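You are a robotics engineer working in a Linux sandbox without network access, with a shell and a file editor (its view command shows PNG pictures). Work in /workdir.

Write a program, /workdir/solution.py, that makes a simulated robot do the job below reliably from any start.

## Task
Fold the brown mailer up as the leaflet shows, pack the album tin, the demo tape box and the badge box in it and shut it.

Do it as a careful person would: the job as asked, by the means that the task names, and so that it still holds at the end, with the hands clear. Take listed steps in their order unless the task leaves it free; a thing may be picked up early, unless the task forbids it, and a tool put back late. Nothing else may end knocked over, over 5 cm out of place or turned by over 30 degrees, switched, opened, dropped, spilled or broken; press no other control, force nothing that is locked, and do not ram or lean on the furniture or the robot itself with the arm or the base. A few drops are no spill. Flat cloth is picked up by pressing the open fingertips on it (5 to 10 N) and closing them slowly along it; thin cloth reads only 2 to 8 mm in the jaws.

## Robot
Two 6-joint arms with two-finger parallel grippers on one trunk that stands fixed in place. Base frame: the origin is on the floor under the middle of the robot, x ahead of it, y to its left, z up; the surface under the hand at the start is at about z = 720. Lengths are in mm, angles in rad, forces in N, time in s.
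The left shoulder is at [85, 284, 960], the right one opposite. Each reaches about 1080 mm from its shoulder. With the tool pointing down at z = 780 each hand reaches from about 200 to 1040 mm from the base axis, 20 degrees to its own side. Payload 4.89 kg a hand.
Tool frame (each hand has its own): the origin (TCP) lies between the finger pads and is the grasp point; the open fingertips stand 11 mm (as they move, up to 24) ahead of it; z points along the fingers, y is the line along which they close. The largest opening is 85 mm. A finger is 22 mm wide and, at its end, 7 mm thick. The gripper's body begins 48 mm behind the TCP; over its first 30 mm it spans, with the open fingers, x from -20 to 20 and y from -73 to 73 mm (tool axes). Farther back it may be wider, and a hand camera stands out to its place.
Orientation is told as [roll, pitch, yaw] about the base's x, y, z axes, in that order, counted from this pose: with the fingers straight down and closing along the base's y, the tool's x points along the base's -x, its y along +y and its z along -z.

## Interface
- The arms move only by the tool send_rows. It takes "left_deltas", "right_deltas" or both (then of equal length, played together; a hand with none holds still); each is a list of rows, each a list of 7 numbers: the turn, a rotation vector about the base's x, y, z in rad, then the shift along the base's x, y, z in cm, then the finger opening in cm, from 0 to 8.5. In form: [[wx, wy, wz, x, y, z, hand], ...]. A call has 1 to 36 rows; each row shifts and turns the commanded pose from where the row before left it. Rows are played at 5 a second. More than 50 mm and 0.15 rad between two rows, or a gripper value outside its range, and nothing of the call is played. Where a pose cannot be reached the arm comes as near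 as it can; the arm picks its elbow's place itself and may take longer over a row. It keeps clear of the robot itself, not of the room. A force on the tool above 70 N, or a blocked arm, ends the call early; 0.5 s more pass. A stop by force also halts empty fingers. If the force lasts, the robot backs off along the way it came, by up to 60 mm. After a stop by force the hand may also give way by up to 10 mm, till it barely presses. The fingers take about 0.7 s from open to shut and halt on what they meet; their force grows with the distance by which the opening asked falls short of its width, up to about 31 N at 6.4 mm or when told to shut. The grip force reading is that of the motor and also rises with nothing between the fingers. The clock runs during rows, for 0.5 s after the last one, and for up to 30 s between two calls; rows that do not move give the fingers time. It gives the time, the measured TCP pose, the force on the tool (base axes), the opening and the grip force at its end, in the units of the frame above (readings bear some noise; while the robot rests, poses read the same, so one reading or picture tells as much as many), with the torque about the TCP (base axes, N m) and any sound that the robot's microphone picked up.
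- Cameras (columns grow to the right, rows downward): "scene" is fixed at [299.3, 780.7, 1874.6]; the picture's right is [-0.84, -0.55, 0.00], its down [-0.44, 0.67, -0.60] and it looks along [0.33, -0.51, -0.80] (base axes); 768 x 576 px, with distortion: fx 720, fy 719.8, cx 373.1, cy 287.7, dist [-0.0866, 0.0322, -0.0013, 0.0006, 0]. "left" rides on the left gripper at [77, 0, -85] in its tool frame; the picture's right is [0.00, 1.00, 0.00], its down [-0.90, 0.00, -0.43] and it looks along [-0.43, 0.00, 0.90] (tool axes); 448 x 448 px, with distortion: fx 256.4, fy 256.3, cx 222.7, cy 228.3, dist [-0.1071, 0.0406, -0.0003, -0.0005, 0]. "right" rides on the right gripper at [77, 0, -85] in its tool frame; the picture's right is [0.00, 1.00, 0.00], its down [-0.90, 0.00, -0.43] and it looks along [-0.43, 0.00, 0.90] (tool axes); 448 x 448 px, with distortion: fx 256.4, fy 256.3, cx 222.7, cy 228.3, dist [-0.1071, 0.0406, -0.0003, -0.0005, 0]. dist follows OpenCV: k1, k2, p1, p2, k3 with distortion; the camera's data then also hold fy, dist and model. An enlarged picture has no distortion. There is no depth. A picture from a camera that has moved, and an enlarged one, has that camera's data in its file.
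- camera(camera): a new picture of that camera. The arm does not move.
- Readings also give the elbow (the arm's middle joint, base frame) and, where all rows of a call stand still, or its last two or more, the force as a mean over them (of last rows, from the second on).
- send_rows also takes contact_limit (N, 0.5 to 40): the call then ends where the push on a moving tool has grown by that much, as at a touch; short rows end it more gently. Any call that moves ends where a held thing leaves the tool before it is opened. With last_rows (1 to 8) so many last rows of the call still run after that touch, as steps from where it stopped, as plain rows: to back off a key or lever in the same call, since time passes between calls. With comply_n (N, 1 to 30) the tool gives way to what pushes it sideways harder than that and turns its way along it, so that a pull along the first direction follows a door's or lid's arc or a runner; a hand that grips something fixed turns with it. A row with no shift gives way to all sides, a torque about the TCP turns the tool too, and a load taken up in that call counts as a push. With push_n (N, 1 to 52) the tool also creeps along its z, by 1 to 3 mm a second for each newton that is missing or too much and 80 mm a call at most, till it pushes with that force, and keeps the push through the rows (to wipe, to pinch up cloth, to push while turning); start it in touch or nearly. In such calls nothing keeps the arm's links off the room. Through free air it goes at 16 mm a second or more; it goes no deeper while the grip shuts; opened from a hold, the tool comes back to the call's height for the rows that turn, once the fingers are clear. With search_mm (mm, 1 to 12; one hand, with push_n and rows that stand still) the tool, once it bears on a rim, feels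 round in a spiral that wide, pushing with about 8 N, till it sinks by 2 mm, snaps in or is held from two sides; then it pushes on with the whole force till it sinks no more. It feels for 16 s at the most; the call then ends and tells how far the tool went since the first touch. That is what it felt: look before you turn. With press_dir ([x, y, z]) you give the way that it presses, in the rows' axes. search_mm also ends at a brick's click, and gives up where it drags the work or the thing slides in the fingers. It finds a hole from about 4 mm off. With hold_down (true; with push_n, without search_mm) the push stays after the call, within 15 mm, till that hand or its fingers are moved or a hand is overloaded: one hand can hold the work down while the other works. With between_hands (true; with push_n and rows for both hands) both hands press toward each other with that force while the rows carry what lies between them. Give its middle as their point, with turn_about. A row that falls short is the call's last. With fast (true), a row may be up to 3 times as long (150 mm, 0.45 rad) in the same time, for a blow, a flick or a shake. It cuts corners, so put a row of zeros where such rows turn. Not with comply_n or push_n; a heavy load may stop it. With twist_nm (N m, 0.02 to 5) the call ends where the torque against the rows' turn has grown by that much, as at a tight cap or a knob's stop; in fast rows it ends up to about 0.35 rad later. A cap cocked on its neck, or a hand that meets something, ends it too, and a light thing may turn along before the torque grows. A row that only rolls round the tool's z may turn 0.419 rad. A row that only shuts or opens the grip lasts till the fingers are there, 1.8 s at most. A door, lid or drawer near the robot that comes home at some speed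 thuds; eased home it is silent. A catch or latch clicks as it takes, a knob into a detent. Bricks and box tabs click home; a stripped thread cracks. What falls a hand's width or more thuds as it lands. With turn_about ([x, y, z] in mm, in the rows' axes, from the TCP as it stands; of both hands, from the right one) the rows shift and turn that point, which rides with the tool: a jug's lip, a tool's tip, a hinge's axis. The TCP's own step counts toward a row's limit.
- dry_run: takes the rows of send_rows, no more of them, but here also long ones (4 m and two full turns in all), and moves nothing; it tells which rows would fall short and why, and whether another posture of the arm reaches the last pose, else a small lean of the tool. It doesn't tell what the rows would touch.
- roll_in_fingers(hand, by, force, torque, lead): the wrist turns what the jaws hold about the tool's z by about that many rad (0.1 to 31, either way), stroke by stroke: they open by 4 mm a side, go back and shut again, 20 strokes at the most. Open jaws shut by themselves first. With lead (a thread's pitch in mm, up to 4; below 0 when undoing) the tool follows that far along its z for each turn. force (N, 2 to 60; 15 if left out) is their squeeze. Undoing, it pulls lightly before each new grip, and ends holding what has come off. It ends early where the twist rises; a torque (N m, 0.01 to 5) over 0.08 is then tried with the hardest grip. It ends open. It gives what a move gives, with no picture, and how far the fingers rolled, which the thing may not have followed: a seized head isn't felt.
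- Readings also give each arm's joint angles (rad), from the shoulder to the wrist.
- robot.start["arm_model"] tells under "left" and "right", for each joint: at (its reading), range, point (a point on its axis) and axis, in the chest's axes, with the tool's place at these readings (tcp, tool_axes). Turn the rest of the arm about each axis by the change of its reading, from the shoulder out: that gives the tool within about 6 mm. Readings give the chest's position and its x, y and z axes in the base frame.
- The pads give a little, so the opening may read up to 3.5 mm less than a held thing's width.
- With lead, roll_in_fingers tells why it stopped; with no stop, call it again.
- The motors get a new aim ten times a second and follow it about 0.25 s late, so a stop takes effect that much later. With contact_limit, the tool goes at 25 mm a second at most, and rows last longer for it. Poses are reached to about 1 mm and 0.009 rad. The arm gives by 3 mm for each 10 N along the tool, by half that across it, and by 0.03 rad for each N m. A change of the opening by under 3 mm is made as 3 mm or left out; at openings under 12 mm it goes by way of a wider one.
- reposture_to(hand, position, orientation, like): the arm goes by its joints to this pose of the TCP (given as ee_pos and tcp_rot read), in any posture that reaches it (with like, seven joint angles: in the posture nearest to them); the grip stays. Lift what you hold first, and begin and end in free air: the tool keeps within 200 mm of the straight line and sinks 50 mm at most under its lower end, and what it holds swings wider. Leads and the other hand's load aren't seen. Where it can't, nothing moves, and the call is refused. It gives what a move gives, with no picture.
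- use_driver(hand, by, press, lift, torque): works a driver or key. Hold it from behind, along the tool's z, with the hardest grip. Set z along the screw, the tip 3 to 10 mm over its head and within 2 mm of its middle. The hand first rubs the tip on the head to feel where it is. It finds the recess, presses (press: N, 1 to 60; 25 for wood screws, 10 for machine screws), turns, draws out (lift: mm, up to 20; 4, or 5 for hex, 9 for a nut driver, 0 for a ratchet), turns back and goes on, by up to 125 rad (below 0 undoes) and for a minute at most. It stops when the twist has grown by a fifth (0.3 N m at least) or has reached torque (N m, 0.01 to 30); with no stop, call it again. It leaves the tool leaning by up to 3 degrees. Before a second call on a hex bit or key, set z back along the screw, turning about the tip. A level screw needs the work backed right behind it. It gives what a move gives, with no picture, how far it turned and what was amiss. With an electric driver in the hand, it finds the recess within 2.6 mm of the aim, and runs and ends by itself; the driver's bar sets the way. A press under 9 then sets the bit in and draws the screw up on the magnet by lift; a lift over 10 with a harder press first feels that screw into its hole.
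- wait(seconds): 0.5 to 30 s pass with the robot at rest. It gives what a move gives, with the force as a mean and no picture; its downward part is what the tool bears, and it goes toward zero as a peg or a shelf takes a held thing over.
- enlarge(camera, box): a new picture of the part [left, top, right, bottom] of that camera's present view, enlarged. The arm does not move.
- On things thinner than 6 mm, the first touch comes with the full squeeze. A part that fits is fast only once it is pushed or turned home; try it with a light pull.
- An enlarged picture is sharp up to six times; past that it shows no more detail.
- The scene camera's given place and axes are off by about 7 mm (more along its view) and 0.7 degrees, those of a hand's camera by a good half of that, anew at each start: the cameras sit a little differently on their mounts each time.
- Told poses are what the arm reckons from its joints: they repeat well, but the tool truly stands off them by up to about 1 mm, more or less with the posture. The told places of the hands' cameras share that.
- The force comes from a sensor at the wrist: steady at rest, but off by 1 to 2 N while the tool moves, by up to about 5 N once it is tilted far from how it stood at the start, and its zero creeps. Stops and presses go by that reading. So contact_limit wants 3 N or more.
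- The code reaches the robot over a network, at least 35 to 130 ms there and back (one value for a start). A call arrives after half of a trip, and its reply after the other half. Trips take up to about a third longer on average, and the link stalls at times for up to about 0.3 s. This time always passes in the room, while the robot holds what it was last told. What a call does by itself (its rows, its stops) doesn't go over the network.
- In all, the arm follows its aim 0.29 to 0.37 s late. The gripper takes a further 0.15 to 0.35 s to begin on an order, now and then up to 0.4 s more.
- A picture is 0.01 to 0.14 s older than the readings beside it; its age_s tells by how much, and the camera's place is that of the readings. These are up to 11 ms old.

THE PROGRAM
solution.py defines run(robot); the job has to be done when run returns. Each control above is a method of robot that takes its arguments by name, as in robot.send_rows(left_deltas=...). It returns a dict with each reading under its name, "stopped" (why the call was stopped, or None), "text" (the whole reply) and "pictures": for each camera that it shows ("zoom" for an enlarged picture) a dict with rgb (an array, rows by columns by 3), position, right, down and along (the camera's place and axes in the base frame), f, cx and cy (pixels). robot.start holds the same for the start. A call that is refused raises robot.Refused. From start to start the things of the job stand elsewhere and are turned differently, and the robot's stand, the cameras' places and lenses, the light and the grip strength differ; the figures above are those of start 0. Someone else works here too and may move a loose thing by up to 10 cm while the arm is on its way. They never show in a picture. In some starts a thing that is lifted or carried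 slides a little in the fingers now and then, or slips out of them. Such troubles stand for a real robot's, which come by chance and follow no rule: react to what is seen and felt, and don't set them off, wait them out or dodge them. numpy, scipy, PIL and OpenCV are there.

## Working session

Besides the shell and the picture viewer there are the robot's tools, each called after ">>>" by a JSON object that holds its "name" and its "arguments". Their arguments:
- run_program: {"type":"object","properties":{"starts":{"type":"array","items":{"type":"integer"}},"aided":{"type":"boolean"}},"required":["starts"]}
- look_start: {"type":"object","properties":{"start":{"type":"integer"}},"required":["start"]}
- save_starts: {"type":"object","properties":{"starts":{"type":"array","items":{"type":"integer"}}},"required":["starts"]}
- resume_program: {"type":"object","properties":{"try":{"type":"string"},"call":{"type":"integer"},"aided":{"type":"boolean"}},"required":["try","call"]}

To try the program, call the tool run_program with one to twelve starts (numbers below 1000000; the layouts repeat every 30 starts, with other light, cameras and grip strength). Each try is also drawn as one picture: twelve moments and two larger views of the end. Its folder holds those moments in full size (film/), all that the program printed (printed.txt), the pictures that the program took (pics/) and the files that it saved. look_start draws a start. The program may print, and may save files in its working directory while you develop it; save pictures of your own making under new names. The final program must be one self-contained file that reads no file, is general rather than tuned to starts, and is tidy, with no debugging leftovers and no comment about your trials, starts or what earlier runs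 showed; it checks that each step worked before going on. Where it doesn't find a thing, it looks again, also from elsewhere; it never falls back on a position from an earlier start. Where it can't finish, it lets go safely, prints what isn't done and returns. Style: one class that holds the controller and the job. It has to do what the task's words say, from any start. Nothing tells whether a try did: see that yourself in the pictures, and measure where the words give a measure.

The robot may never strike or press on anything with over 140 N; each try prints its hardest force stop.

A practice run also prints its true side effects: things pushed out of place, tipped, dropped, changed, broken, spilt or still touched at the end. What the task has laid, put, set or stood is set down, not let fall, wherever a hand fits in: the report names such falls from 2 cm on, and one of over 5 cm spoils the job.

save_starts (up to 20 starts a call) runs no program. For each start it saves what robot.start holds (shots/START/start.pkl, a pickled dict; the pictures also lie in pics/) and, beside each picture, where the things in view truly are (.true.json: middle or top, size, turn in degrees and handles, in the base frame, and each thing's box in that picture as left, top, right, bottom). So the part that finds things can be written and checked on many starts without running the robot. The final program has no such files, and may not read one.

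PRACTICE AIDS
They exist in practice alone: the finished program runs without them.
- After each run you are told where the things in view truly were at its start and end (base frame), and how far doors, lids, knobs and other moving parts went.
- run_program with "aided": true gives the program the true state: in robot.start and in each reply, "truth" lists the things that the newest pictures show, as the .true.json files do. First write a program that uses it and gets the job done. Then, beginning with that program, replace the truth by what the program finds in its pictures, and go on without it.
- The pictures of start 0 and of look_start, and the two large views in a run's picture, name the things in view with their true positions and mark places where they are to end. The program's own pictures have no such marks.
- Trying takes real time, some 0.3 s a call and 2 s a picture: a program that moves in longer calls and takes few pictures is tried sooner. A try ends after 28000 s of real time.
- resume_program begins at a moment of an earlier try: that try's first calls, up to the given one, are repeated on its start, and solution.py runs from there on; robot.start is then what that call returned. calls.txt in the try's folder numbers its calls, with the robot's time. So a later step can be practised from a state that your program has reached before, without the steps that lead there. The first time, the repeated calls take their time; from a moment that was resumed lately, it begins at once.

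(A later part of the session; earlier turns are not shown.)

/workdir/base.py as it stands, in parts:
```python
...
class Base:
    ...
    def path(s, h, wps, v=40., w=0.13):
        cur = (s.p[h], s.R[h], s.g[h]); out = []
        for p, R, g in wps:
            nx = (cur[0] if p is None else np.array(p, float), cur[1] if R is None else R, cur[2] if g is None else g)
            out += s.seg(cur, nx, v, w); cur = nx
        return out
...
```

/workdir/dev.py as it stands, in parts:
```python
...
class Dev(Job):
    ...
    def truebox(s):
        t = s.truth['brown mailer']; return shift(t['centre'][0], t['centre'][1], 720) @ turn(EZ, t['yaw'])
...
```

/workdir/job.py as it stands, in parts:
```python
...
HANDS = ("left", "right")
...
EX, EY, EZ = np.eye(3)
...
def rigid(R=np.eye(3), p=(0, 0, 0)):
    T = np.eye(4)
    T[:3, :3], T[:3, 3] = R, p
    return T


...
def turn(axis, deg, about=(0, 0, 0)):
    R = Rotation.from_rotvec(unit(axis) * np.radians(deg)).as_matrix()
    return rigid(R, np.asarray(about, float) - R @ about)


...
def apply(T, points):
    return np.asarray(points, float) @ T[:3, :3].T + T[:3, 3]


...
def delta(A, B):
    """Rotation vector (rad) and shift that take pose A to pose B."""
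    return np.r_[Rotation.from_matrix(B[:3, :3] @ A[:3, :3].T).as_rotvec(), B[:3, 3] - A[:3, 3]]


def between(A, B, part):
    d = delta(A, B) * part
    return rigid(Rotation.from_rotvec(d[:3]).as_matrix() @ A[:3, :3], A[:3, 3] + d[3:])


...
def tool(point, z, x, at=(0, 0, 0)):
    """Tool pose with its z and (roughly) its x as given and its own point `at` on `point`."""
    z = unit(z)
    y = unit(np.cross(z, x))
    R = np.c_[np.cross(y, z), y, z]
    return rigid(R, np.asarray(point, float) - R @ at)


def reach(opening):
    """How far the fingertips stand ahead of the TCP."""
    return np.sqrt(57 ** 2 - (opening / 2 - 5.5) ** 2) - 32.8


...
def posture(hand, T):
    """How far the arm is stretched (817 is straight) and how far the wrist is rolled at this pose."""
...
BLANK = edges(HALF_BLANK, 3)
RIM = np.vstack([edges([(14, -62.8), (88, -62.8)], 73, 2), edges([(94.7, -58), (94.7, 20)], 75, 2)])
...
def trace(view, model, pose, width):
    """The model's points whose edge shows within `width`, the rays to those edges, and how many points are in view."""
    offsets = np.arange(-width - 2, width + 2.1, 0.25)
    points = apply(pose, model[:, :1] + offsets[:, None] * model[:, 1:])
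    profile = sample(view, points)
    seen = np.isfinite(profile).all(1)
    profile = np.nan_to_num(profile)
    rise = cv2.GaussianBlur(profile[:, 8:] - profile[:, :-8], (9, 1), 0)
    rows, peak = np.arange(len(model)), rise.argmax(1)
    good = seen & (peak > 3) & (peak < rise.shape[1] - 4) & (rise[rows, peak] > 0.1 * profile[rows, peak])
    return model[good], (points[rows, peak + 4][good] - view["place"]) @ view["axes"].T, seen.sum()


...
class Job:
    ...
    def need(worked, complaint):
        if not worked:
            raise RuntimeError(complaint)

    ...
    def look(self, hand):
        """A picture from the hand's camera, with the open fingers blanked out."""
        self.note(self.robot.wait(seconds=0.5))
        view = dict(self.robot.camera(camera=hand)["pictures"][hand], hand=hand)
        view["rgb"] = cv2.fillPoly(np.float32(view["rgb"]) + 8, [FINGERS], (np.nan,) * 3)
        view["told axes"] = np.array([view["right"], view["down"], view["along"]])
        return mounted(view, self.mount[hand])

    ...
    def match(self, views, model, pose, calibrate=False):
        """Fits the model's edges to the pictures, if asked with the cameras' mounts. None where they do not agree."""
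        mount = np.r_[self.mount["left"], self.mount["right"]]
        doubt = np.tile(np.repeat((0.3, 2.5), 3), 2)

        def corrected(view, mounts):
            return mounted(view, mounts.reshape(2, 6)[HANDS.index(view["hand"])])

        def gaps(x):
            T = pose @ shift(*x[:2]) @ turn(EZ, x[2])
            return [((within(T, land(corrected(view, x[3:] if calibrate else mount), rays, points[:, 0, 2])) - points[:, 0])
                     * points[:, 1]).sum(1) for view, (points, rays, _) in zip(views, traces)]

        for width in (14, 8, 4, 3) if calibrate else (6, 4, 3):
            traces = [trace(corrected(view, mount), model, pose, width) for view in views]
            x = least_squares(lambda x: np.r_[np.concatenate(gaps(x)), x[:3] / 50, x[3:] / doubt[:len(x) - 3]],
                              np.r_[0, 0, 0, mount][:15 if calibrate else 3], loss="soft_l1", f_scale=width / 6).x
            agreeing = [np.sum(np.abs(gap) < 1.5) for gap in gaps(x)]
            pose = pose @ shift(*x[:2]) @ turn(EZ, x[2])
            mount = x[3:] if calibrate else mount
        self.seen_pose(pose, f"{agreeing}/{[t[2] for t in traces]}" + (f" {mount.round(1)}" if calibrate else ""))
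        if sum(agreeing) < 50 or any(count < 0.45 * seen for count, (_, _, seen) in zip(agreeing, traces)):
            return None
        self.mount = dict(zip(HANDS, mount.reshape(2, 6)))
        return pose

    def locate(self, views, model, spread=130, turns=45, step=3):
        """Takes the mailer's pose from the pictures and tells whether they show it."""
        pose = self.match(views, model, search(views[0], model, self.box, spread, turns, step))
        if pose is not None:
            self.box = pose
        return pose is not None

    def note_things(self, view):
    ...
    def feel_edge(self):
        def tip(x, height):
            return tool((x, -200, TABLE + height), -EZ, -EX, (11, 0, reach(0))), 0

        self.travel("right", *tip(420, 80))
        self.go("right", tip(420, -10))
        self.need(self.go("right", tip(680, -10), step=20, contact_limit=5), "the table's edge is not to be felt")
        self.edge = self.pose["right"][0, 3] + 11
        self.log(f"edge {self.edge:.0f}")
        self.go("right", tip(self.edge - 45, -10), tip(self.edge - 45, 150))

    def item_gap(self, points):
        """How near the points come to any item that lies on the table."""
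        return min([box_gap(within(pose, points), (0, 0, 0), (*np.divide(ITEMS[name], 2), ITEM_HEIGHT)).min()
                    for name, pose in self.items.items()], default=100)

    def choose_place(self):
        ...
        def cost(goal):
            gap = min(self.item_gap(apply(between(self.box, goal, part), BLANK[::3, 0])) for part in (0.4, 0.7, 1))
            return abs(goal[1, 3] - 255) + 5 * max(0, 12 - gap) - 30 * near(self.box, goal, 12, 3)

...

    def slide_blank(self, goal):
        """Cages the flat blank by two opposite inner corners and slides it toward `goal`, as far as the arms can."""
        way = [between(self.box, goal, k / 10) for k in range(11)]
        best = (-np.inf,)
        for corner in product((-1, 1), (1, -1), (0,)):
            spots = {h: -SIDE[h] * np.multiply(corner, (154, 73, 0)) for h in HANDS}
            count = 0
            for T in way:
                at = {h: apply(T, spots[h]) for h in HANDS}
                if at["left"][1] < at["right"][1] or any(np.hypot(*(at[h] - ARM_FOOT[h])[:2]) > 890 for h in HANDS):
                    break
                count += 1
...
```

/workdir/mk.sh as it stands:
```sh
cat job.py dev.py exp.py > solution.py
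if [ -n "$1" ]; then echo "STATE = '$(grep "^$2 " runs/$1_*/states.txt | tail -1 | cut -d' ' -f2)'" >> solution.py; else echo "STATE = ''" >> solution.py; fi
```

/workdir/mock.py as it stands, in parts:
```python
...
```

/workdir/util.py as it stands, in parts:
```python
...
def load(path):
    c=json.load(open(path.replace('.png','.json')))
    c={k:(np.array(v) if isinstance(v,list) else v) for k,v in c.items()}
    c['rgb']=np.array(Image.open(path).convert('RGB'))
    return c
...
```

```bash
                    break
                count += 1
            room = self.item_gap(apply(self.box, [spot + 12 * np.sign(spot) for spot in spots.values()]))
            if count > 1 and count - 10 * (room < 16) > best[0]:
                best = (count - 10 * (room < 16), way[:count], spots)
        self.need(len(best) > 1, "the blank lies out of reach")
        _, way, spots = best
        facing = -EY if way[len(way) // 2][0, 1] > 0 else EY

        def tip(hand, T, gap, height):
            return T @ tool(spots[hand] + np.sign(spots[hand]) * gap + height * EZ, -EZ, facing, (0, 0, reach(0))), 0

        views = [self.look_from(h, tip(h, way[0], 9, 90)[0], 120) for h in HANDS]
        if not self.locate(views, BLANK) or not near(self.box, way[0], 5, 1.5):
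            return
        self.move({h: [tip(h, way[0], 9, 90)] * 3 + [tip(h, way[0], 9, 8)] for h in HANDS})
        self.move({h: [tip(h, way[0], 9, 0.4), tip(h, way[0], 9, 0.4), tip(h, way[0], 2.5, 0.4)] for h in HANDS}, step=8)
        self.log("caged")
        self.move({h: [tip(h, T, 2.5, 0.4) for T in way[1:]] for h in HANDS}, step=12, spin=0.07)
        self.box = way[-1]
        self.log("slid")
        self.move({h: [tip(h, self.box, 6, 0.4), tip(h, self.box, 6, 90)] for h in HANDS})

    def hold_base(self):
        """Presses the base down with the left hand and tells whether the blank still lies as it was seen."""
        planned = self.box
        hold = planned @ poke((20, 30, 3), EZ, (0, -sin(28), -cos(28)), -EY)
        self.travel("left", shift(z=60) @ hold, 0)
        self.go("left", (shift(z=3) @ hold, 0))
        self.go("left", *[(None, None)] * 5, push_n=20, press_dir=[0, 0, -1], hold_down=True)
        self.pose["left"] = self.measured("left")
        self.log("pressed")
        view = self.look_from("right", planned @ tool((130, -150, 160), -EZ, -EY), 150)
        if self.locate([view], BLANK) and near(self.box, planned, 6, 2):
            return True
        self.lift("left", 130)
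        return False

    # The walls

    def fold_walls(self):
        for _ in range(2):
            self.fold_front()
            self.hold = front(84) @ tool((50, -116, 1.5), (-sin(25), cos(25), 0), EX)
            self.go("right", (self.box @ self.hold @ shift(z=-55), 40), self.carry(self.box))
            if self.pinch("right", 3):
                return self.fold_back()
            self.let_go("right")
        raise RuntimeError("the front wall does not stand")

    def fold_front(self):
        """Scoops up the overhanging front wall and bends it far over, so that it springs back upright."""
        def stick(angle, radius=58):
            T = front(angle)
            return self.box @ poke(apply(T, (32, -61.3 - radius, 0)), -T[:3, 2], (0, sin(40), -cos(40)), -EY)

        ready = shift(*(-35 * self.box[:3, 1])) @ stick(-5, 68)
        self.go("right", (shift(z=90) @ ready, 0), (ready, 0))
        self.go("right", (stick(-2, 68), 0), step=12)
        self.go("right", *[(stick(a, np.interp(a, (0, 70), (68, 57))), 0) for a in range(8, 129, 12)])
        self.go("right", *[(stick(a), 0) for a in (140, 150, 158, 166, 174, 179, 183, 183)])
        self.log("front")
        self.go("right", *[(stick(a), 0) for a in range(165, 64, -20)], (shift(z=70) @ stick(55), 0))
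        self.log("rest")

    def fold_back(self):
        """Bends the back wall far over by the lid's wing, then holds it upright by the lid's corner."""
        def rolled(deg):
            return self.box @ turn(EY, deg, (147, 0, 0))

        def wing(wall, lean, roll=0, at=(-124, 208), skew=0):
            return rolled(roll) @ lid(wall, lean) @ tool((*at, 1.5), (cos(skew), -sin(skew), 0), EY), None

        self.lift("left", 130)
        ready = wing(0, 0, 22)[0] @ shift(z=-60)
        self.go("left", (self.box @ tool((-170, 120, 200), (1, 0, -1), (1, 0, 1)), 70), (shift(z=30) @ ready, 70))
        self.go("right", self.carry(rolled(22)), spin=0.08)
        self.log("rolled")
        self.go("left", (ready, 70), wing(0, 0, 22))
        self.need(self.pinch("left", 3), "the lid's wing is not in the fingers")
        way = [(a, np.interp(a, (0, 80, 140), (0, 80, 98)), np.interp(a, (10, 80), (22, 0))) for a in range(10, 141, 10)]
        self.move({"left": [wing(*w) for w in way], "right": [self.carry(rolled(w[2])) for w in way]})
        self.log("back")
        self.go("left", wing(125, 92), wing(110, 86), wing(92, 82))
        self.go("left", (None, 18))
        self.go("left", wing(92, 82, 0, (-112, 240), 8), wing(92, 82, 0, (-80, 250), 12))
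        self.need(self.pinch("left", 3), "the lid is not in the fingers")
        self.go("left", (shift(z=-8) @ self.pose["left"], None), step=2, contact_limit=4)
        self.hold = np.linalg.inv(self.box) @ self.pose["left"]
        self.let_go("right")
        self.log("level")

    def fold_sides(self):
        self.go("right", (self.box @ tool((200, -20, 130), (-cos(40), 0, -sin(40)), -EY), 0))
        self.fold_ears("right")
        self.push_front("right")
        self.fold_side("right", 147)
        self.hold = self.astride("right", 45)
        self.need(self.pinch("right", 9), "the right wall is not in the fingers")
        self.let_go("left")
        self.go("left", (self.box @ tool((-230, 60, 130), (cos(40), 0, -sin(40)), -EY), 0))
        self.fold_ears("left")
        self.fold_side("left", 95)
        self.lift("left", 85)
        self.rest("left", 85)
        x = max(self.box[0, 3], self.edge + 85)
        place = on_table(x, min(self.box[1, 3], ARM_FOOT["right"][1] + np.sqrt(890 ** 2 - (x - ARM_FOOT["right"][0]) ** 2)), -90)
        self.go("right", self.carry(shift(z=1) @ place), self.carry(place), step=10)
        self.box = place
        self.let_go("right", 20, 85)

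    def fold_ears(self, hand):
        s = SIDE[hand]

        def stick(angle, off=(0, 0, 0)):
            T = ear(wall, s, angle)
            radius, height = np.interp(angle, (0, 60), (48, 42)), np.interp(angle, (-60, 70), (25, 17))
            skew = np.interp(angle, (-60, 90), (-20, 20))
            z = (-s * cos(40) * cos(skew), row * cos(40) * sin(skew), -sin(40))
            point = apply(T, (s * (90 + radius), row * (61.3 + height), 0))
            return self.box @ shift(*off) @ poke(point, -T[:3, 2], z, -EY), 0

        for wall, row in ((back(90), 1), (front(83), -1)):
            self.go(hand, stick(-60, (s * 70, row * 25, 25)), stick(-60, (0, row * 12, 0)),
                    *[stick(a) for a in (-50, -25, 0, 20, 40, 60, 80, 100, 120, 135, 150, 160, 170, 170)])
            self.log("ear")
            self.go(hand, *[stick(a) for a in (145, 120, 95, 70)], stick(70, (s * 70, 0, 25)))
            self.log("ear rest")

    def push_front(self, hand):
        """Sets the front wall upright again, which bending its ear has pulled out."""
        def stick(angle, off=(0, 0, 0)):
            T = front(angle)
            z = (-0.5 * SIDE[hand], 0.5, -0.7)
            return self.box @ shift(*off) @ poke(apply(T, (SIDE[hand] * 60, -120, 0)), -T[:3, 2], z, -EY), 0

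        clear = stick(60, (SIDE[hand] * 70, 0, 30))
        self.go(hand, clear, *[stick(a) for a in (60, 80, 94, 94, 60)], clear)
        self.log("front rest")

    def fold_side(self, hand, pivot):
        """Lifts the side flap, rolls it over the ears between the two fingertips and seats it."""
        s, holder = SIDE[hand], OTHER[hand]

        def jaws(out, height, slope, opening):
            """The edge of the fingertip that works the inner wall at that place, the tool sloping inward."""
            T = tool((s * out, 0, height), (-s * cos(slope), 0, -sin(slope)), -EY)
            upper = np.sign(T[:3, 1] @ (-s, 0, 1))
            return self.box @ T @ shift(0, -upper * opening / 2, -reach(opening)), opening

        def wedge(bend):
            """One fingertip on the outer wall and one on the inner wall, which is bent over by `bend`."""
            inner = np.array([93.2, 74.7]) + 6.3 * np.array([-sin(bend / 2), cos(bend / 2)])
            inner += np.interp(bend, (80, 140), (46, 60)) * np.array([-sin(bend), cos(bend)])
            inner += 1.5 * np.array([cos(bend), sin(bend)])
            inner[1] = max(inner[1], np.interp(bend, (156, 180), (19, 22)))
            span = inner - (94.7, np.interp(bend, (0, 80, 140, 160, 180), (43, 27, 15, 16, 21.5)))
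            inner[0] -= np.interp(bend, (50, 90), (-1, 1.5))
            return jaws(*inner, max(22, np.degrees(np.arctan2(-span[0], span[1]))), min(85, np.linalg.norm(span)))

        clicks = self.clicks
        self.travel(hand, self.box @ tool((s * 230, 0, 140), -EZ, -EY), 85); self.look(hand)
        tipped = self.box @ turn(EY, -s * np.degrees(95 / (250 + pivot)), (-s * pivot, 0, 0))
        self.move({holder: [self.carry(tipped)], hand: [jaws(275, 70, 33, 0)]})
        self.go(hand, jaws(275, 34, 33, 0), jaws(220, 34, 33, 0))
        self.log("under")
        self.move({holder: [self.carry(self.box)], hand: [jaws(205, 55, 33, 0), jaws(175, 90, 26, 0), jaws(145, 116, 22, 0)]}, step=20)
        self.go(hand, *[jaws(145, 116, 22, opening) for opening in (20, 40, 60, 85, 85)])
        self.log("opened")
        self.go(hand, *[wedge(bend) for bend in range(6, 151, 6)], step=15)
        self.log("bend 150")
        for start in (150, 160, 170):
            self.go(hand, *[wedge(start + more) for more in (2.5, 5, 7.5, 10)])
            self.log(f"bend {start + 10}")
        self.need(self.pinch(hand, 9), f"the {hand} wall does not fold")
        for _ in range(3):
            self.seat(hand)
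            if self.clicks > clicks:
                return
        raise RuntimeError(f"the {hand} wall's tabs do not click home")

    @staticmethod
    def astride(hand, height):
        return tool((SIDE[hand] * 90.3, 0, height), -EZ, -EY)

    def seat(self, hand):
        """Pinches the double wall so that its tabs stand over their slots and pushes them home with the palm."""
        self.go(hand, (None, 15))
        self.go(hand, (self.box @ self.astride(hand, 33), None))
        self.go(hand, (None, 0))
        self.go(hand, (self.box @ self.astride(hand, 17), None), step=6)
        self.log("palm")
        self.go(hand, (self.box @ self.astride(hand, 33), None), (None, 15))
        self.go(hand, (self.box @ self.astride(hand, 18), None), step=3, contact_limit=16)
        self.log("palm open")
        self.go(hand, (self.box @ self.astride(hand, 45), 20))
        self.log("seated")

    # Packing

    def pack_all(self):
        """Stacks the items in the box, those first that the right hand can take upright."""
        self.gate()
        order = sorted(ITEMS, key=lambda name: name not in self.items or not self.choose_grasp(name, ())[2])
        for level, name in enumerate(order):
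            self.pack(name, level)
            self.log("packed")

    def gate(self, opening=None):
        """The right hand's way point between the items and the box, clear of the lid."""
        self.travel("right", self.box @ tool((235, -20, 130), -EZ, -EY), opening)

    def pack(self, name, level):
        for _ in range(6):
            grasp, width, upright = self.pick(name)
            self.gate()
            if self.holds("right", width) and upright:
                self.find_box()
                self.rest("left", height=290)
            if not self.holds("right", width):
                continue
            if not upright:
                self.items[name] = rigid(self.items[name][:3, :3], apply(self.box, (200, -10, 0)))
                self.travel("right", shift(z=40) @ self.items[name] @ grasp, None, 90)
                self.set_down(self.items[name] @ grasp, width)
                continue
            place = self.box @ tool((0, 4, 3 + level * ITEM_HEIGHT + 3), -EZ, -EY, (0, 0, reach(width)))
            self.travel("right", shift(z=100 - level * ITEM_HEIGHT) @ place, None, 130)
            self.set_down(place, width)
            self.gate(85)
            pose = spot(self.find_box(), name, level)
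            self.log(f"inside {None if pose is None else within(self.box, pose[:3, 3]).round()}")
            if pose is not None and np.all(np.abs(within(self.box, pose[:3, 3])[:2]) < (55, 35)):
                del self.items[name]
                return
        raise RuntimeError(f"the {name} does not get into the box")

    def choose_grasp(self, name, failed):
        """The best pinch for the right hand: its pose in the item's frame, its width and whether it is upright."""
        item, size = self.items[name], ITEMS[name]
        others = {other: pose for other, pose in self.items.items() if other != name}
        body = np.array([(0, -55, -40), (0, 55, -40), (0, -45, -75), (0, 45, -75), CAMERA, (0, 0, -130), (0, 0, -190), (0, 0, -250)])
        girth = np.array([20, 20, 22, 22, 24, 42, 42, 55])
        choices = []
        for quarter, tilt, skew, camera, short in product(range(4), range(0, 51, 10), (0, -12, 12, -22, 22), (-1, 1), (0, 1)):
            length, width = size[::-1] if quarter % 2 else size
            if width + 0.8 * abs(skew) > 76 or (camera < 0 and tilt > 20) or (not tilt and (skew or short)):
                continue
            tip = (-short * (length / 2 - 16) + 8 * sin(tilt), 0, 3 + 11 * sin(tilt))
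            grasp = turn(EZ, 90 * quarter + skew) @ tool(tip, (sin(tilt), 0, -cos(tilt)), camera * EX, (0, 0, reach(width)))
            T = item @ grasp
            stretch, roll = posture("right", T)
            cost = tilt + abs(skew) + 8 * short + (width - size[1]) + abs(roll) / 20
            cost += 20 * max(0, stretch - 804) + 20 * max(0, abs(roll) - 160)
            cost += 25 * sum(abs(T[:3, 1] @ earlier[:3, 1]) > 0.9 for earlier in failed)
            points = np.array([apply(shift(z=z) @ T, body) for z in (0, 50, 100)])
            gap = np.minimum(box_gap(within(self.box, points), (0, 0, 38), (95, 63, 38)),
                             box_gap(within(self.box, points), (0, 85, 165), (146, 25, 95)))
            if self.ball is not None:
                gap = np.minimum(gap, box_gap(points, self.ball, (25, 25, 50)))
            cost += 3 * max(0, 8 - (gap - girth).min())
            fingers = apply(T, [(x, y * (width / 2 + 14), reach(width)) for x in (-11, 11) for y in (-1, 1)])
            for other, pose in others.items():
                cost += 5 * max(0, 8 - box_gap(within(pose, fingers), (0, 0, 0), (*np.divide(ITEMS[other], 2), 20)).min())
            choices.append((cost, grasp, width, not tilt))
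        return min(choices, key=lambda choice: choice[0])[1:]

    def aside(self, T):
        """The pose moved out to the right, till the hand passes the lid."""
        x, y, _ = within(self.box, T[:3, 3])
        return shift(*(self.box[:3, 0] * (max(0, 270 - x) if y > 10 else 0))) @ T

    def pick(self, name):
        """Looks at the item from just over it, grips it and lifts it. Gives what choose_grasp gave."""
        failed = []
        for attempt in range(8):
            if name not in self.items:
                self.need(self.survey([name]), f"the {name} is not to be seen")
                self.gate()
            grasp, width, upright = self.choose_grasp(name, failed)
            over = shift(z=70) @ self.items[name] @ grasp
            self.travel("right", self.aside(over), 85, 130)
            self.go("right", (over, None))
            pose = spot(self.look("right"), name)
            self.seen_item(name, pose)
            if pose is not None:
                pose = pose @ turn(EZ, 180 * (pose[:3, 0] @ self.items[name][:3, 0] < 0))
                stayed, self.items[name] = near(pose, self.items[name], 15, 10), pose
                if stayed and self.take(pose @ grasp, width):
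                    return grasp, width, upright
                failed += [pose @ grasp] * stayed
            else:
                self.go("right", (self.aside(over), None))
                self.need(self.survey([name]), f"the {name} is not to be seen")
                self.gate()
        raise RuntimeError(f"the {name} cannot be gripped")

    def take(self, grip, width):
        """Comes down on an item, grips and lifts it, and tells whether it is held."""
        opening = 85 if grip[2, 2] > -0.99 else min(85, width + 18)
        self.go("right", (shift(z=50) @ grip, opening), (shift(z=22) @ grip, None))
        if self.go("right", (grip, None), step=5, contact_limit=6) or not self.pinch("right", width):
            self.go("right", (None, opening))
        over = shift(z=100) @ grip
        self.go("right", (over, None), (self.aside(over), None), step=30)
        self.log("lifted")
        return self.grip["right"] == 0 and self.holds("right", width)

    def set_down(self, pose, width):
        if self.holds("right", width):
            self.go("right", (shift(z=20) @ pose, None))
            self.go("right", (shift(z=-8) @ pose, None), step=4, contact_limit=4)
            self.log("set")
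        self.go("right", (None, min(85, width + 14)))
        self.lift("right", 110)

    # The lid

    def fold_lid(self):
        self.rest("left", height=290)
        self.hold = shift(y=-28) @ self.astride("right", 55)
        self.travel("right", self.box @ shift(z=70) @ self.hold, 60)
        self.go("right", self.carry(self.box))
        self.need(self.pinch("right", 9), "the right wall is not in the fingers")
        self.take_flap("left", 78, 6)
        way = ((76, 25), (70, 45), (62, 65), (55, 85), (50, 102), (48, 116), (48, 116), (56, 95), (66, 72), (75, 54))
        self.go("left", *[(self.flap_grip("left", *angles), None) for angles in way])
        self.log("flap rest")
        self.let_go("right", 30, 70)
        self.rest("right", 0)
        self.fold_wing("right")
        self.let_go("left", 60, 90)
        self.find_box()
        self.rest("left", 0, 290)
        self.take_flap("right", 75, 54)
        self.fold_wing("left")
        self.rest("left")
        self.let_go("right", 60, 90)
        self.rest("right", 0)

    def flap_grip(self, hand, lean, angle):
        s = SIDE[hand]
        return self.box @ flap(lean, angle) @ tool((s * 25, 298, 1.5), (-s * sin(28), -cos(28), 0), s * EX)

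    def take_flap(self, hand, lean, angle):
        grip = self.flap_grip(hand, lean, angle)
        self.travel(hand, grip @ shift(z=-75), 75, 200)
        self.go(hand, (grip, None))
        self.need(self.pinch(hand, 3), "the tuck flap is not in the fingers")

    def fold_wing(self, hand):
        s = SIDE[hand]

        def stick(angle, off=(0, 0, 0)):
            T = turn((0, -s, 0), angle, (82.2 * s, 0, 1.5))
            skew = np.interp(angle, (0, 180), (-5, 35))
            z = (-s * cos(28) * cos(skew), -sin(28), -cos(28) * sin(skew))
            return self.box @ lid(89, 75) @ shift(*off) @ poke(apply(T, (s * 126, 189, 0)), -T[:3, 2], z, EZ), 0

        self.travel(hand, *stick(-20, (s * 80, 20, 0)), 150)
        self.go(hand, *[stick(a) for a in (*range(-20, 141, 20), 155, 170, 177, 181, 181)])
        self.log("wing")
        self.go(hand, *[stick(a) for a in (160, 135, 110, 80)], stick(80, (s * 80, 20, 0)))
        self.log("wing rest")

    def shut(self):
        self.find_box()
        self.crease_lid()
        self.tuck()
        self.rest("right")
        self.look_from("left", self.box @ tool((0, 45, 290), -EZ, -EY), 250)
        self.log("end")

    def crease_lid(self):
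        """Bends the lid over with upright fingertips on its fold to the flap, where they do not push the box along."""
        def tip(lean, height=0):
            T = flap(lean, np.interp(lean, (77, 120), (56, 66)))
            fold, edge = apply(T, (0, 254, 1.5)), apply(T, (0, 272, 0))
            y = np.interp(lean, (110, 135), (edge[1] + 11, fold[1] - 4))
            return self.box @ tool((-10, y, max(edge[2], fold[2] + 2) + height), -EZ, -EY, (0, 0, reach(0))), 0

        self.travel("left", *tip(66, 25), 270)
        self.go("left", *[tip(lean) for lean in (*range(70, 167, 6), *range(158, 125, -8))], tip(126, 50))
        self.log("forward (128,56)")

    def tuck(self):
        """The left hand steers the flap in while the right one backs the box; then the right one shuts the lid."""
        def backstop(*off):
            z = (-cos(42) * cos(24), -cos(42) * sin(24), -sin(42))
            return self.box @ shift(*off) @ poke((25, 64, 35), EY, z, -EY), 0

        def wedge(lean, angle, away=0):
            """One fingertip on the lid and one on the flap."""
            radius = np.interp(lean, (148, 157), (43, 38))
            on_lid, on_flap = apply(flap(lean, 0), (-10, 254 - radius, 0)), apply(flap(lean, angle), (-10, 254 + radius, 0))
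            opening = np.linalg.norm(on_lid - on_flap)
            T = tool((on_lid + on_flap) / 2, np.cross(on_lid - on_flap, EX), -EX, (0, 0, reach(opening) + away))
            return self.box @ T, opening

        def stick(lean, down=0):
            T = lid(90, lean)
            return self.box @ shift(z=-down) @ poke(apply(T, (52, 228, 0)), -T[:3, 2], (-0.55, 0, -0.85), -EY), 0

        self.go("right", backstop(60, 25, 70), backstop(10, 15, 15), backstop())
        self.travel("left", *wedge(128, 56, 45))
        self.go("left", wedge(130, 58))
        self.go("left", *[wedge(*angles) for angles in ((134, 72), (138, 86), (140, 100), (141, 114), (141, 114))], step=8, spin=0.07)
        self.log("bent (141,114)")
        self.go("left", *[wedge(*angles) for angles in ((147, 114), (152, 112), (157, 108))], step=8, spin=0.07)
        self.log("bent (157,108)")
        self.go("right", backstop(10, 15, 15), backstop(50, 20, 110), stick(145), stick(153), stick(159))
        self.let_go("left", self.grip["left"] + 10, 70)
        self.log("left")
        self.go("right", *[stick(lean) for lean in range(162, 178, 3)])
        self.log("lowered")
        self.go("right", stick(180, 3), step=2, contact_limit=15)
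        self.log(f"pressed {self.last['right_ee_pos']}")
        self.lift("right", 90)
        self.log("shut")
EOF
python3 - <<'EOF'
s=open('/workdir/dev.py').read()
a=s.index('    def find(s, name):'); b=s.index('    def bad(')
s=s[:a]+'''    def err(s, pose, t):
        d = within(pose, t['centre']); a = t['yaw'] - np.degrees(np.arctan2(pose[1, 0], pose[0, 0]))
        return f"err[{d[0]:.1f},{d[1]:.1f}] {(a + 90) % 180 - 90:.1f}"
    def seen_pose(s, pose, text):
        t = s.truth.get('brown mailer')
        print(f'   see #{s.n}', pose[:2, 3].round(), text, s.err(pose, t) if t else '', file=s.f, flush=True)
    def seen_item(s, name, pose):
        t = s.truth.get(name)
        print(f'   item #{s.n}', name, None if pose is None else (pose[:2, 3].round(), s.err(pose, t) if t else ''), file=s.f, flush=True)
    def look(s, hand):
        v = super().look(hand); s.n += 1; s.pics = getattr(s, 'pics', 0) + 1
        import sys
        raw = {k: v[k] for k in v if k != 'rgb'}; raw['rgb'] = np.nan_to_num(v['rgb'] - 8).astype(np.uint8)
        raw.update(box=s.box, truth=dict(s.truth) if 'truth' in s.last else {}, caller=[f.function for f in inspect.stack()[1:5]])
        pickle.dump(raw, open(f'view_{s.n:03d}.pkl', 'wb'))
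        return v
    def locate(s, views, model, *a, **k):
        ok = super().locate(views, model, *a, **k)
        if model is RIM and CHEAT and 'truth' in s.last: s.box = s.truebox(); return True
        return ok
'''+s[b:]
s=s.replace("import pickle\n","import pickle, inspect\nCHEAT = True\n").replace("        if 'brown mailer' in s.truth: s.box = s.truebox()\n","")
open('/workdir/dev.py','w').write(s)
open('/workdir/exp.py','w').write('''

def run(robot):
    Dev(robot).run()
''')
m=open('/workdir/mock.py').read()
m=m.replace("s.r[h+'_width']=s.w[h] or 70","s.r[h+'_width']=s.w[h] or 3")
m=m.replace("""        s.start['truth']=t if isinstance(t,list) else t.get('things',t)
""","""        s.start['truth']=list({k['name']:k for f in glob.glob(f'shots/{n}/pics/*.true.json') for k in (lambda t:t if isinstance(t,list) else t['things'])(json.load(open(f)))}.values())
""")
m=m.replace("        s.t+=.6; return s.reply()","        s.t+=.6; return dict(s.reply(),stopped='touch' if kw.get('contact_limit')==5 else None,heard='click')")
m=m.replace("m.run(R)","""D=m.Dev; EDGE=float(sys.argv[3]) if len(sys.argv)>3 else 560
def locate(j,*a,**k):
    if not hasattr(j,'found'): j.found=1; j.box=j.truebox()
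    log(j,'locate'); return True
D.locate=locate; D.look=lambda j,h:j; D.match=lambda j,v,mo,p,**k:p; D.holds=lambda *a:True
def things(j,v):
    for n in m.ITEMS:
        if n not in getattr(j,'gone',()): j.items.setdefault(n,m.on_table(*j.truth[n]['centre'][:2],j.truth[n]['yaw']))
D.note_things=things; m.spot=lambda j,n,level=None:j.items[n] if level is None else j.box
fe=D.feel_edge
def feel(j): fe(j); j.edge=EDGE
D.feel_edge=feel
cg=D.choose_grasp
def choose(j,n,f):
    g=cg(j,n,f); T=j.items[n]@g[0]
    if 'v' in sys.argv[2]: print('   grasp',n,m.within(j.box,T[:3,3]).round(),'w',g[1],'tilt',round(np.degrees(np.arccos(-T[2,2]))),np.round(m.posture('right',T)))
    return g
D.choose_grasp=choose
m.run(R); print('box',JOB[0].box[:2,3].round(),'t',round(R.t))""")
m=m.replace("    print(f'{tag:12s} t{R.t:.0f}',' '.join(f'{k}={v:.0f}' for k,v in R.stat.items() if v<LIM[k.lstrip('LR')]),' '.join(k+'('+','.join(f'{a}{b:.0f}' for a,b in v.items())+')' for k,v in R.hit.items())); R.stat={}; R.hit={}",
"""    o=' '.join(f'{k}={v:.0f}' for k,v in R.stat.items() if v<LIM[k.lstrip('LR')])+' '+' '.join(k+'('+','.join(f'{a}{b:.0f}' for a,b in v.items())+')' for k,v in R.hit.items()); R.stat={}; R.hit={}
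    if o.strip() or 'a' in sys.argv[2]: print(f'{tag[:12]:12s} t{R.t:.0f}',o)""")
m=m.replace("    if len(sys.argv)>2:\n","    if 'c' in sys.argv[2]:\n").replace("STAGE={'seated':BOX,","STAGE={'packing':BOX,").replace("LIM=dict(err=-2,dq=-30,j7=15,sing=20,elb=25,z=10,armz=25,arm=25,grip=20)","LIM=dict(err=-2,dq=-45,j7=10,sing=15,elb=15,z=0,armz=20,arm=20,grip=15)")
m=m.replace("D.choose_grasp=choose\n","D.choose_grasp=choose\npa=D.pack_all\nD.pack_all=lambda j:(log(j,'packing'),pa(j))\n")
open('/workdir/mock.py','w').write(m)
EOF
sh mk.sh; time python3 mock.py 0 cv 542
```

```text
edge 702     t40 Rz=-10 
locate       t44 Rz=-10 
front        t80 grip=15 
palm         t152 Rz=-7 
palm open    t155 Rz=-6 
palm         t198 Lz=-7 
palm open    t201 Lz=-6 
   grasp album tin [340.   9.  23.] w 53 tilt 0 [556. -25.]
   grasp demo tape box [266. 178.  23.] w 56 tilt 0 [742.   2.]
   grasp badge box [293. 301.  22.] w 66 tilt 10 [801.   5.]
   grasp album tin [340.   9.  23.] w 53 tilt 0 [556. -25.]
pinch right  t216 Rz=-1 
set          t232 Rz=-6 R:base(pad-5)
locate       t239  R:base(pad-2)
   grasp demo tape box [266. 178.  23.] w 56 tilt 0 [742.   2.]
pinch right  t246 Rz=-1 
   grasp badge box [293. 301.  22.] w 66 tilt 10 [801.   5.]
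pinch right  t275 Rz=-4 
set          t284 Rz=-12 
   grasp badge box [200. -10.  24.] w 46 tilt 0 [623. -71.]
pinch right  t294 Rz=-1 
pinch right  t324  R:rfe(pad-2) R:Ro(pad-4) R:Rt(knu-3) R:Ri(pad-5)
pinch left 3 t329  L:tk(knu-7)
flap rest    t334  L:tk(knu-8,cpl-8,pad-5) L:lid(back-2,inn-6,knu-8,pad-5)
wing         t344  R:rw(pad-5) R:lid(pad2) R:tk(cpl0)
wing rest    t346  R:rw(inn-8,knu-8,pad-4)
pinch right  t362  R:tk(pad-4)
wing         t369  L:lw(pad-5) L:lid(pad2) L:tk(cpl1)
wing rest    t371  L:lw(inn-8,knu-8,pad-4)
forward (128 t390  L:tk(pad-4,inn-2)
bent (141,11 t400  R:B(pad0) R:lid(inn2) L:lid(pad-5,knu-4) L:tk(pad-5,knu-5,inn-7)
bent (157,10 t401  L:lid(pad-5,inn-7) L:tk(pad2,inn-7)
left         t406  R:lid(pad-4) L:F(pad4) L:lid(pad4)
lowered      t407  R:lid(pad-5,inn-7,knu-7) R:tk(pad4,knu0,inn-4) R:rw(back3,knu-7)
pressed [np. t409  R:lid(pad-4)
The mailer is folded, packed and shut.
box [630. 255.] t 416
real	0m54.911s
user	0m52.806s
sys	0m1.212s
```

```bash
cd /workdir && sed -i 's/tip(420, /tip(385, /g' job.py && sh mk.sh && sed -i "s/EDGE=float(sys.argv\[3\]) if len(sys.argv)>3 else 560/EDGE=float(sys.argv[3]) if len(sys.argv)>3 else [k for k in R.start['truth'] if k['name']=='red-dot key'][0]['centre'][0]-136/; s/z=0,armz/z=-13,armz/" mock.py && (seq 1 19 | xargs -P2 -I{} sh -c 'python3 mock.py {} v > tmp/mock{}.txt 2>&1'); for i in $(seq 1 19); do echo "== $i"; grep -v 'tilt 0 \|The mailer\|grip=15' tmp/mock$i.txt | uniq | cut -c1-150; done
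```

```text
== 1
box [630. 255.] t 397
== 2
/workdir/mock.py:80: RuntimeWarning: invalid value encountered in arccos
  if 'v' in sys.argv[2]: print('   grasp',n,m.within(j.box,T[:3,3]).round(),'w',g[1],'tilt',round(np.degrees(np.arccos(-T[2,2]))),np.round(m.posture('
   grasp demo tape box [244. 236.  24.] w 56 tilt 10 [796.  22.]
Traceback (most recent call last):
  File "/workdir/mock.py", line 85, in <module>
    m.run(R); print('box',JOB[0].box[:2,3].round(),'t',round(R.t))
    ~~~~~^^^
  File "/workdir/solution.py", line 1016, in run
    Dev(robot).run()
    ~~~~~~~~~~~~~~^^
  File "/workdir/solution.py", line 275, in run
    step()
    ~~~~^^
  File "/workdir/mock.py", line 84, in <lambda>
    D.pack_all=lambda j:(log(j,'packing'),pa(j))
                                          ~~^^^
  File "/workdir/solution.py", line 727, in pack_all
    self.pack(name, level)
    ~~~~~~~~~^^^^^^^^^^^^^
  File "/workdir/solution.py", line 736, in pack
    grasp, width, upright = self.pick(name)
                            ~~~~~~~~~^^^^^^
  File "/workdir/solution.py", line 801, in pick
    grasp, width, upright = self.choose_grasp(name, failed)
                            ~~~~~~~~~~~~~~~~~^^^^^^^^^^^^^^
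  File "/workdir/mock.py", line 80, in choose
    if 'v' in sys.argv[2]: print('   grasp',n,m.within(j.box,T[:3,3]).round(),'w',g[1],'tilt',round(np.degrees(np.arccos(-T[2,2]))),np.round(m.posture
                                                                                              ~~~~~^^^^^^^^^^^^^^^^^^^^^^^^^^^^^^^^
ValueError: cannot convert float NaN to integer
== 3
box [630. 255.] t 396
== 4
Stopped: the blank lies out of reach. Not done: laying the blank ready, the front and back walls, the side walls, packing, the lid's flap and wings, s
box [738. 179.] t 68
== 5
   grasp demo tape box [322. 280.  24.] w 56 tilt 10 [774.   1.]
   grasp badge box [160. 249.  27.] w 46 tilt 20 [797. -42.]
   grasp demo tape box [322. 280.  24.] w 56 tilt 10 [774.   1.]
   grasp badge box [160. 249.  27.] w 46 tilt 20 [797. -42.]
box [630. 264.] t 436
== 6
   grasp badge box [211. 222.  26.] w 46 tilt 10 [798.  22.]
box [677. 221.] t 413
== 7
   grasp demo tape box [281. 327.  25.] w 56 tilt 30 [ 800. -140.]
box [630. 255.] t 424
== 8
box [677. 221.] t 397
== 9
/workdir/mock.py:80: RuntimeWarning: invalid value encountered in arccos
  if 'v' in sys.argv[2]: print('   grasp',n,m.within(j.box,T[:3,3]).round(),'w',g[1],'tilt',round(np.degrees(np.arccos(-T[2,2]))),np.round(m.posture('
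Traceback (most recent call last):
  File "/workdir/mock.py", line 85, in <module>
    m.run(R); print('box',JOB[0].box[:2,3].round(),'t',round(R.t))
    ~~~~~^^^
  File "/workdir/solution.py", line 1016, in run
    Dev(robot).run()
    ~~~~~~~~~~~~~~^^
  File "/workdir/solution.py", line 275, in run
    step()
    ~~~~^^
  File "/workdir/mock.py", line 84, in <lambda>
    D.pack_all=lambda j:(log(j,'packing'),pa(j))
                                          ~~^^^
  File "/workdir/solution.py", line 725, in pack_all
    order = sorted(ITEMS, key=lambda name: name not in self.items or not self.choose_grasp(name, ())[2])
  File "/workdir/solution.py", line 725, in <lambda>
    order = sorted(ITEMS, key=lambda name: name not in self.items or not self.choose_grasp(name, ())[2])
                                                                         ~~~~~~~~~~~~~~~~~^^^^^^^^^^
  File "/workdir/mock.py", line 80, in choose
    if 'v' in sys.argv[2]: print('   grasp',n,m.within(j.box,T[:3,3]).round(),'w',g[1],'tilt',round(np.degrees(np.arccos(-T[2,2]))),np.round(m.posture
                                                                                              ~~~~~^^^^^^^^^^^^^^^^^^^^^^^^^^^^^^^^
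ValueError: cannot convert float NaN to integer
== 10
/workdir/mock.py:80: RuntimeWarning: invalid value encountered in arccos
  if 'v' in sys.argv[2]: print('   grasp',n,m.within(j.box,T[:3,3]).round(),'w',g[1],'tilt',round(np.degrees(np.arccos(-T[2,2]))),np.round(m.posture('
Traceback (most recent call last):
  File "/workdir/mock.py", line 85, in <module>
    m.run(R); print('box',JOB[0].box[:2,3].round(),'t',round(R.t))
    ~~~~~^^^
  File "/workdir/solution.py", line 1016, in run
    Dev(robot).run()
    ~~~~~~~~~~~~~~^^
  File "/workdir/solution.py", line 275, in run
    step()
    ~~~~^^
  File "/workdir/mock.py", line 84, in <lambda>
    D.pack_all=lambda j:(log(j,'packing'),pa(j))
                                          ~~^^^
  File "/workdir/solution.py", line 725, in pack_all
    order = sorted(ITEMS, key=lambda name: name not in self.items or not self.choose_grasp(name, ())[2])
  File "/workdir/solution.py", line 725, in <lambda>
    order = sorted(ITEMS, key=lambda name: name not in self.items or not self.choose_grasp(name, ())[2])
                                                                         ~~~~~~~~~~~~~~~~~^^^^^^^^^^
  File "/workdir/mock.py", line 80, in choose
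    if 'v' in sys.argv[2]: print('   grasp',n,m.within(j.box,T[:3,3]).round(),'w',g[1],'tilt',round(np.degrees(np.arccos(-T[2,2]))),np.round(m.posture
                                                                                              ~~~~~^^^^^^^^^^^^^^^^^^^^^^^^^^^^^^^^
ValueError: cannot convert float NaN to integer
== 11
   grasp demo tape box [246. 273.  25.] w 56 tilt 20 [789. -24.]
box [677. 221.] t 415
== 12
   grasp badge box [215. 301.  27.] w 46 tilt 20 [798.  -6.]
box [630. 255.] t 415
== 13
   grasp badge box [233. 201.  26.] w 46 tilt 10 [767.  15.]
box [677. 221.] t 413
== 14
   grasp demo tape box [215. 248.  25.] w 56 tilt 20 [797. -53.]
box [677. 221.] t 419
== 15
/workdir/mock.py:80: RuntimeWarning: invalid value encountered in arccos
  if 'v' in sys.argv[2]: print('   grasp',n,m.within(j.box,T[:3,3]).round(),'w',g[1],'tilt',round(np.degrees(np.arccos(-T[2,2]))),np.round(m.posture('
Traceback (most recent call last):
  File "/workdir/mock.py", line 85, in <module>
    m.run(R); print('box',JOB[0].box[:2,3].round(),'t',round(R.t))
    ~~~~~^^^
  File "/workdir/solution.py", line 1016, in run
    Dev(robot).run()
    ~~~~~~~~~~~~~~^^
  File "/workdir/solution.py", line 275, in run
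    step()
    ~~~~^^
  File "/workdir/mock.py", line 84, in <lambda>
    D.pack_all=lambda j:(log(j,'packing'),pa(j))
                                          ~~^^^
  File "/workdir/solution.py", line 725, in pack_all
    order = sorted(ITEMS, key=lambda name: name not in self.items or not self.choose_grasp(name, ())[2])
  File "/workdir/solution.py", line 725, in <lambda>
    order = sorted(ITEMS, key=lambda name: name not in self.items or not self.choose_grasp(name, ())[2])
                                                                         ~~~~~~~~~~~~~~~~~^^^^^^^^^^
  File "/workdir/mock.py", line 80, in choose
    if 'v' in sys.argv[2]: print('   grasp',n,m.within(j.box,T[:3,3]).round(),'w',g[1],'tilt',round(np.degrees(np.arccos(-T[2,2]))),np.round(m.posture
                                                                                              ~~~~~^^^^^^^^^^^^^^^^^^^^^^^^^^^^^^^^
ValueError: cannot convert float NaN to integer
== 16
   grasp badge box [259. 325.  27.] w 46 tilt 30 [ 800. -145.]
box [630. 255.] t 428
== 17
   grasp demo tape box [234. 224.  24.] w 56 tilt 10 [802. -66.]
box [677. 221.] t 416
== 18
   grasp demo tape box [202. 304.  21.] w 75 tilt 40 [795. 148.]
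box [677. 221.] t 425
== 19
   grasp badge box [177. 257.  27.] w 46 tilt 30 [792. 135.]
box [677. 221.] t 424
```

```bash
cd /workdir && python3 - <<'EOF'
s=open('job.py').read()
s=s.replace('''            gap = min(self.item_gap(apply(between(self.box, goal, part), BLANK[::3, 0])) for part in (0.4, 0.7, 1))
''','''            gap = min(self.item_gap(apply(T, BLANK[::3, 0])) for T in self.slide_path(goal)[1:])
''')
s=s.replace('''    def slide_blank(self, goal):''','''    def slide_path(self, goal):
        """The blank's way to `goal`. In a long turn it gets to its place early, where both arms reach it best."""
        lead = max(1, np.degrees(abs(delta(self.box, goal)[2])) / 18)
        return [rigid(between(self.box, goal, part)[:3, :3], between(self.box, goal, min(1, part * lead))[:3, 3])
                for part in np.linspace(0, 1, int(8 + 2 * lead))]

    def slide_blank(self, goal):''')
s=s.replace('''        way = [between(self.box, goal, k / 10) for k in range(11)]
''','''        way = self.slide_path(goal)
''').replace('''at["left"][1] < at["right"][1] or''','''at["left"][1] < at["right"][1] - 70 or''').replace("count - 10 * (room < 16)","count - 30 * (room < 16)")
open('job.py','w').write(s)
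m=open('mock.py').read()
m=m.replace("np.arccos(-T[2,2])","np.arccos(min(1,-T[2,2]))").replace("j.box=j.truebox()","j.box=j.truebox()@m.turn(m.EZ,float(sys.argv[4]) if len(sys.argv)>4 else 0)")
m=m.replace("D.pack_all=lambda","if 's' in sys.argv[2]: D.fold_walls=lambda j:j.need(0,'enough')\nD.pack_all=lambda")
open('mock.py','w').write(m)
EOF
sh mk.sh; (echo 2 4 9 10 15 7| xargs -n1 | xargs -P2 -I{} sh -c 'python3 mock.py {} v > tmp/mock{}.txt 2>&1'); for i in 2 4 7 9 10 15; do echo "== $i"; grep -v 'tilt 0 \|The mailer\|grip=15' tmp/mock$i.txt | uniq | cut -c1-150; done; for a in 30 90 140 200; do for e in 542 592; do echo "-- $a $e"; python3 mock.py 4 s $e $a | cut -c1-100; done; done
```

```text
== 2
   grasp demo tape box [244. 236.  24.] w 56 tilt 10 [796.  22.]
box [677. 221.] t 413
== 4
box [630. 255.] t 425
== 7
   grasp demo tape box [281. 327.  25.] w 56 tilt 30 [ 800. -140.]
box [630. 255.] t 425
== 9
box [630. 255.] t 396
== 10
box [580. 255.] t 399
== 15
   grasp demo tape box [201. 318.  25.] w 56 tilt 40 [802. 156.]
box [677. 221.] t 422
-- 30 542
Stopped: enough. Not done: the front and back walls, the side walls, packing, the lid's flap and win
box [630. 255.] t 103
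-- 30 592
locate       t70 arm=18 
Stopped: enough. Not done: the front and back walls, the side walls, packing, the lid's flap and win
box [665. 255.] t 102
-- 90 542
slid         t64 Rerr=-21 Rj7=-0 
locate       t74 Rerr=-22 Rj7=-0 arm=13 
Stopped: enough. Not done: the front and back walls, the side walls, packing, the lid's flap and win
box [630. 255.] t 106
-- 90 592
slid         t63 Rerr=-8 Rj7=-0 
locate       t73 Rerr=-10 Rj7=-0 arm=5 
Stopped: enough. Not done: the front and back walls, the side walls, packing, the lid's flap and win
box [665. 255.] t 105
-- 140 542
Stopped: enough. Not done: the front and back walls, the side walls, packing, the lid's flap and win
box [630. 255.] t 105
-- 140 592
locate       t71 Rj7=6 
caged        t74 Rj7=6 
slid         t84 Rj7=8 
Stopped: enough. Not done: the front and back walls, the side walls, packing, the lid's flap and win
box [665. 255.] t 102
-- 200 542
Stopped: enough. Not done: the front and back walls, the side walls, packing, the lid's flap and win
box [630. 255.] t 83
-- 200 592
Stopped: enough. Not done: the front and back walls, the side walls, packing, the lid's flap and win
box [665. 255.] t 83
```

```bash
cd /workdir && python3 - <<'EOF'
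s=open('job.py').read()
s=s.replace('''        facing = -EY if way[len(way) // 2][0, 1] > 0 else EY

        def tip(hand, T, gap, height):
            return T @ tool(spots[hand] + np.sign(spots[hand]) * gap + height * EZ, -EZ, facing, (0, 0, reach(0))), 0
''','''        halfway = way[len(way) // 2]
        facing = {h: min(-EY, EY, key=lambda x: abs(posture(h, halfway @ tool(spots[h], -EZ, x))[1])) for h in HANDS}

        def tip(hand, T, gap, height):
            return T @ tool(spots[hand] + np.sign(spots[hand]) * gap + height * EZ, -EZ, facing[hand], (0, 0, reach(0))), 0
''')
open('job.py','w').write(s)
EOF
sh mk.sh; python3 mock.py 4 s 542 90 | cut -c1-100;python3 mock.py 7 s | cut -c1-100; cat > t6.py <<'EOF'
import sys; sys.path.insert(0,'.')
from solution import *
from util import load
import time
class R: pass
for n in (0,2,5):
    r=R(); r.start=pickle.load(open(f'shots/{n}/start.pkl','rb')); r.wait=lambda **k:r.start; r.camera=lambda camera:r.start
    j=Job(r); j.seen_pose=lambda p,t:print(p[:2,3],t)
    t=time.time(); v=j.look('left'); print(j.locate([v],BLANK,220,180,4),time.time()-t)
    w=j.look('right'); j.note_things(w); print({k:p[:2,3].round() for k,p in j.items.items()},j.ball,time.time()-t)
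    j.match([v,w],BLANK,j.box,True); print(time.time()-t)
EOF
python3 t6.py
```

```text
locate       t76 arm=13 
Stopped: enough. Not done: the front and back walls, the side walls, packing, the lid's flap and win
box [630. 255.] t 108
Stopped: enough. Not done: the front and back walls, the side walls, packing, the lid's flap and win
box [630. 255.] t 78
[713.86681607 231.45629297] [np.int64(237)]/[np.int64(324)]
True 4.227432727813721
{'album tin': array([640., -90.]), 'demo tape box': array([811., -18.]), 'badge box': array([940., -41.])} [ 921.12957764 -170.45632935  720.        ] 5.178043365478516
[713.2620586  237.45090129] [np.int64(278), np.int64(121)]/[np.int64(317), np.int64(131)] [-0.3 -0.7  0.1 -0.4  1.5 -0.8 -0.2 -1.6 -0.7  0.4 -6.2  9.1]
5.404299020767212
[725.94236    120.71002259] [np.int64(174)]/[np.int64(397)]
False 3.8701071739196777
{'album tin': array([ 664., -175.]), 'demo tape box': array([908., -26.]), 'badge box': array([ 879., -143.])} [ 976.75427246 -189.69012451  720.        ] 4.82438588142395
[714.3364341  226.37756675] [np.int64(32), np.int64(18)]/[np.int64(390), np.int64(105)] [-0.  -3.9  0.1 -9.  -0.   5.7 -6.1 -0.4 -7.8 34.1 -0.9  0.4]
5.063864231109619
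[654.57988686 265.7292632 ] [np.int64(198)]/[np.int64(328)]
True 2.9839203357696533
{'album tin': array([ 663., -117.]), 'demo tape box': array([912., -63.])} [ 990.3112793 -101.5593338  720.       ] 3.5208988189697266
[655.64782935 260.1026041 ] [np.int64(243), np.int64(100)]/[np.int64(328), np.int64(113)] [ 0.9  0.6 -0.5 -1.8 -4.5  3.3 -1.  -0.5  0.1  1.7  4.6 -3.3]
3.689096212387085
```

```bash
cd /workdir && python3 - <<'EOF'
s=open('job.py').read()
s=s.replace("for width in (14, 8, 4, 3) if calibrate else (6, 4, 3):","for width in (14, 8, 4, 3) if calibrate else (6, 4, 3) if mount.any() else (14, 8):")
s=s.replace("agreeing = [np.sum(np.abs(gap) < 1.5) for gap in gaps(x)]","agreeing = [int(np.sum(np.abs(gap) < width / 2)) for gap in gaps(x)]")
s=s.replace("@ view[\"axes\"].T, seen.sum()","@ view[\"axes\"].T, int(seen.sum())")
open('job.py','w').write(s)
EOF
sh mk.sh; python3 t6.py | head -8
```

```text
[714.00136791 231.4628195 ] [311]/[314]
True 4.139556169509888
{'album tin': array([640., -90.]), 'demo tape box': array([811., -18.]), 'badge box': array([940., -41.])} [ 921.12957764 -170.45632935  720.        ] 4.831701755523682
[713.25719013 237.42800582] [278, 121]/[317, 131] [-0.3 -0.7  0.1 -0.4  1.5 -0.8 -0.2 -1.6 -0.7  0.4 -6.3  9.1]
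5.057360887527466
[723.33335966 119.6075201 ] [306]/[395]
True 3.3904531002044678
{'album tin': array([ 664., -175.]), 'demo tape box': array([908., -26.]), 'badge box': array([ 879., -143.])} [ 976.75427246 -189.69012451  720.        ] 4.405506610870361
```

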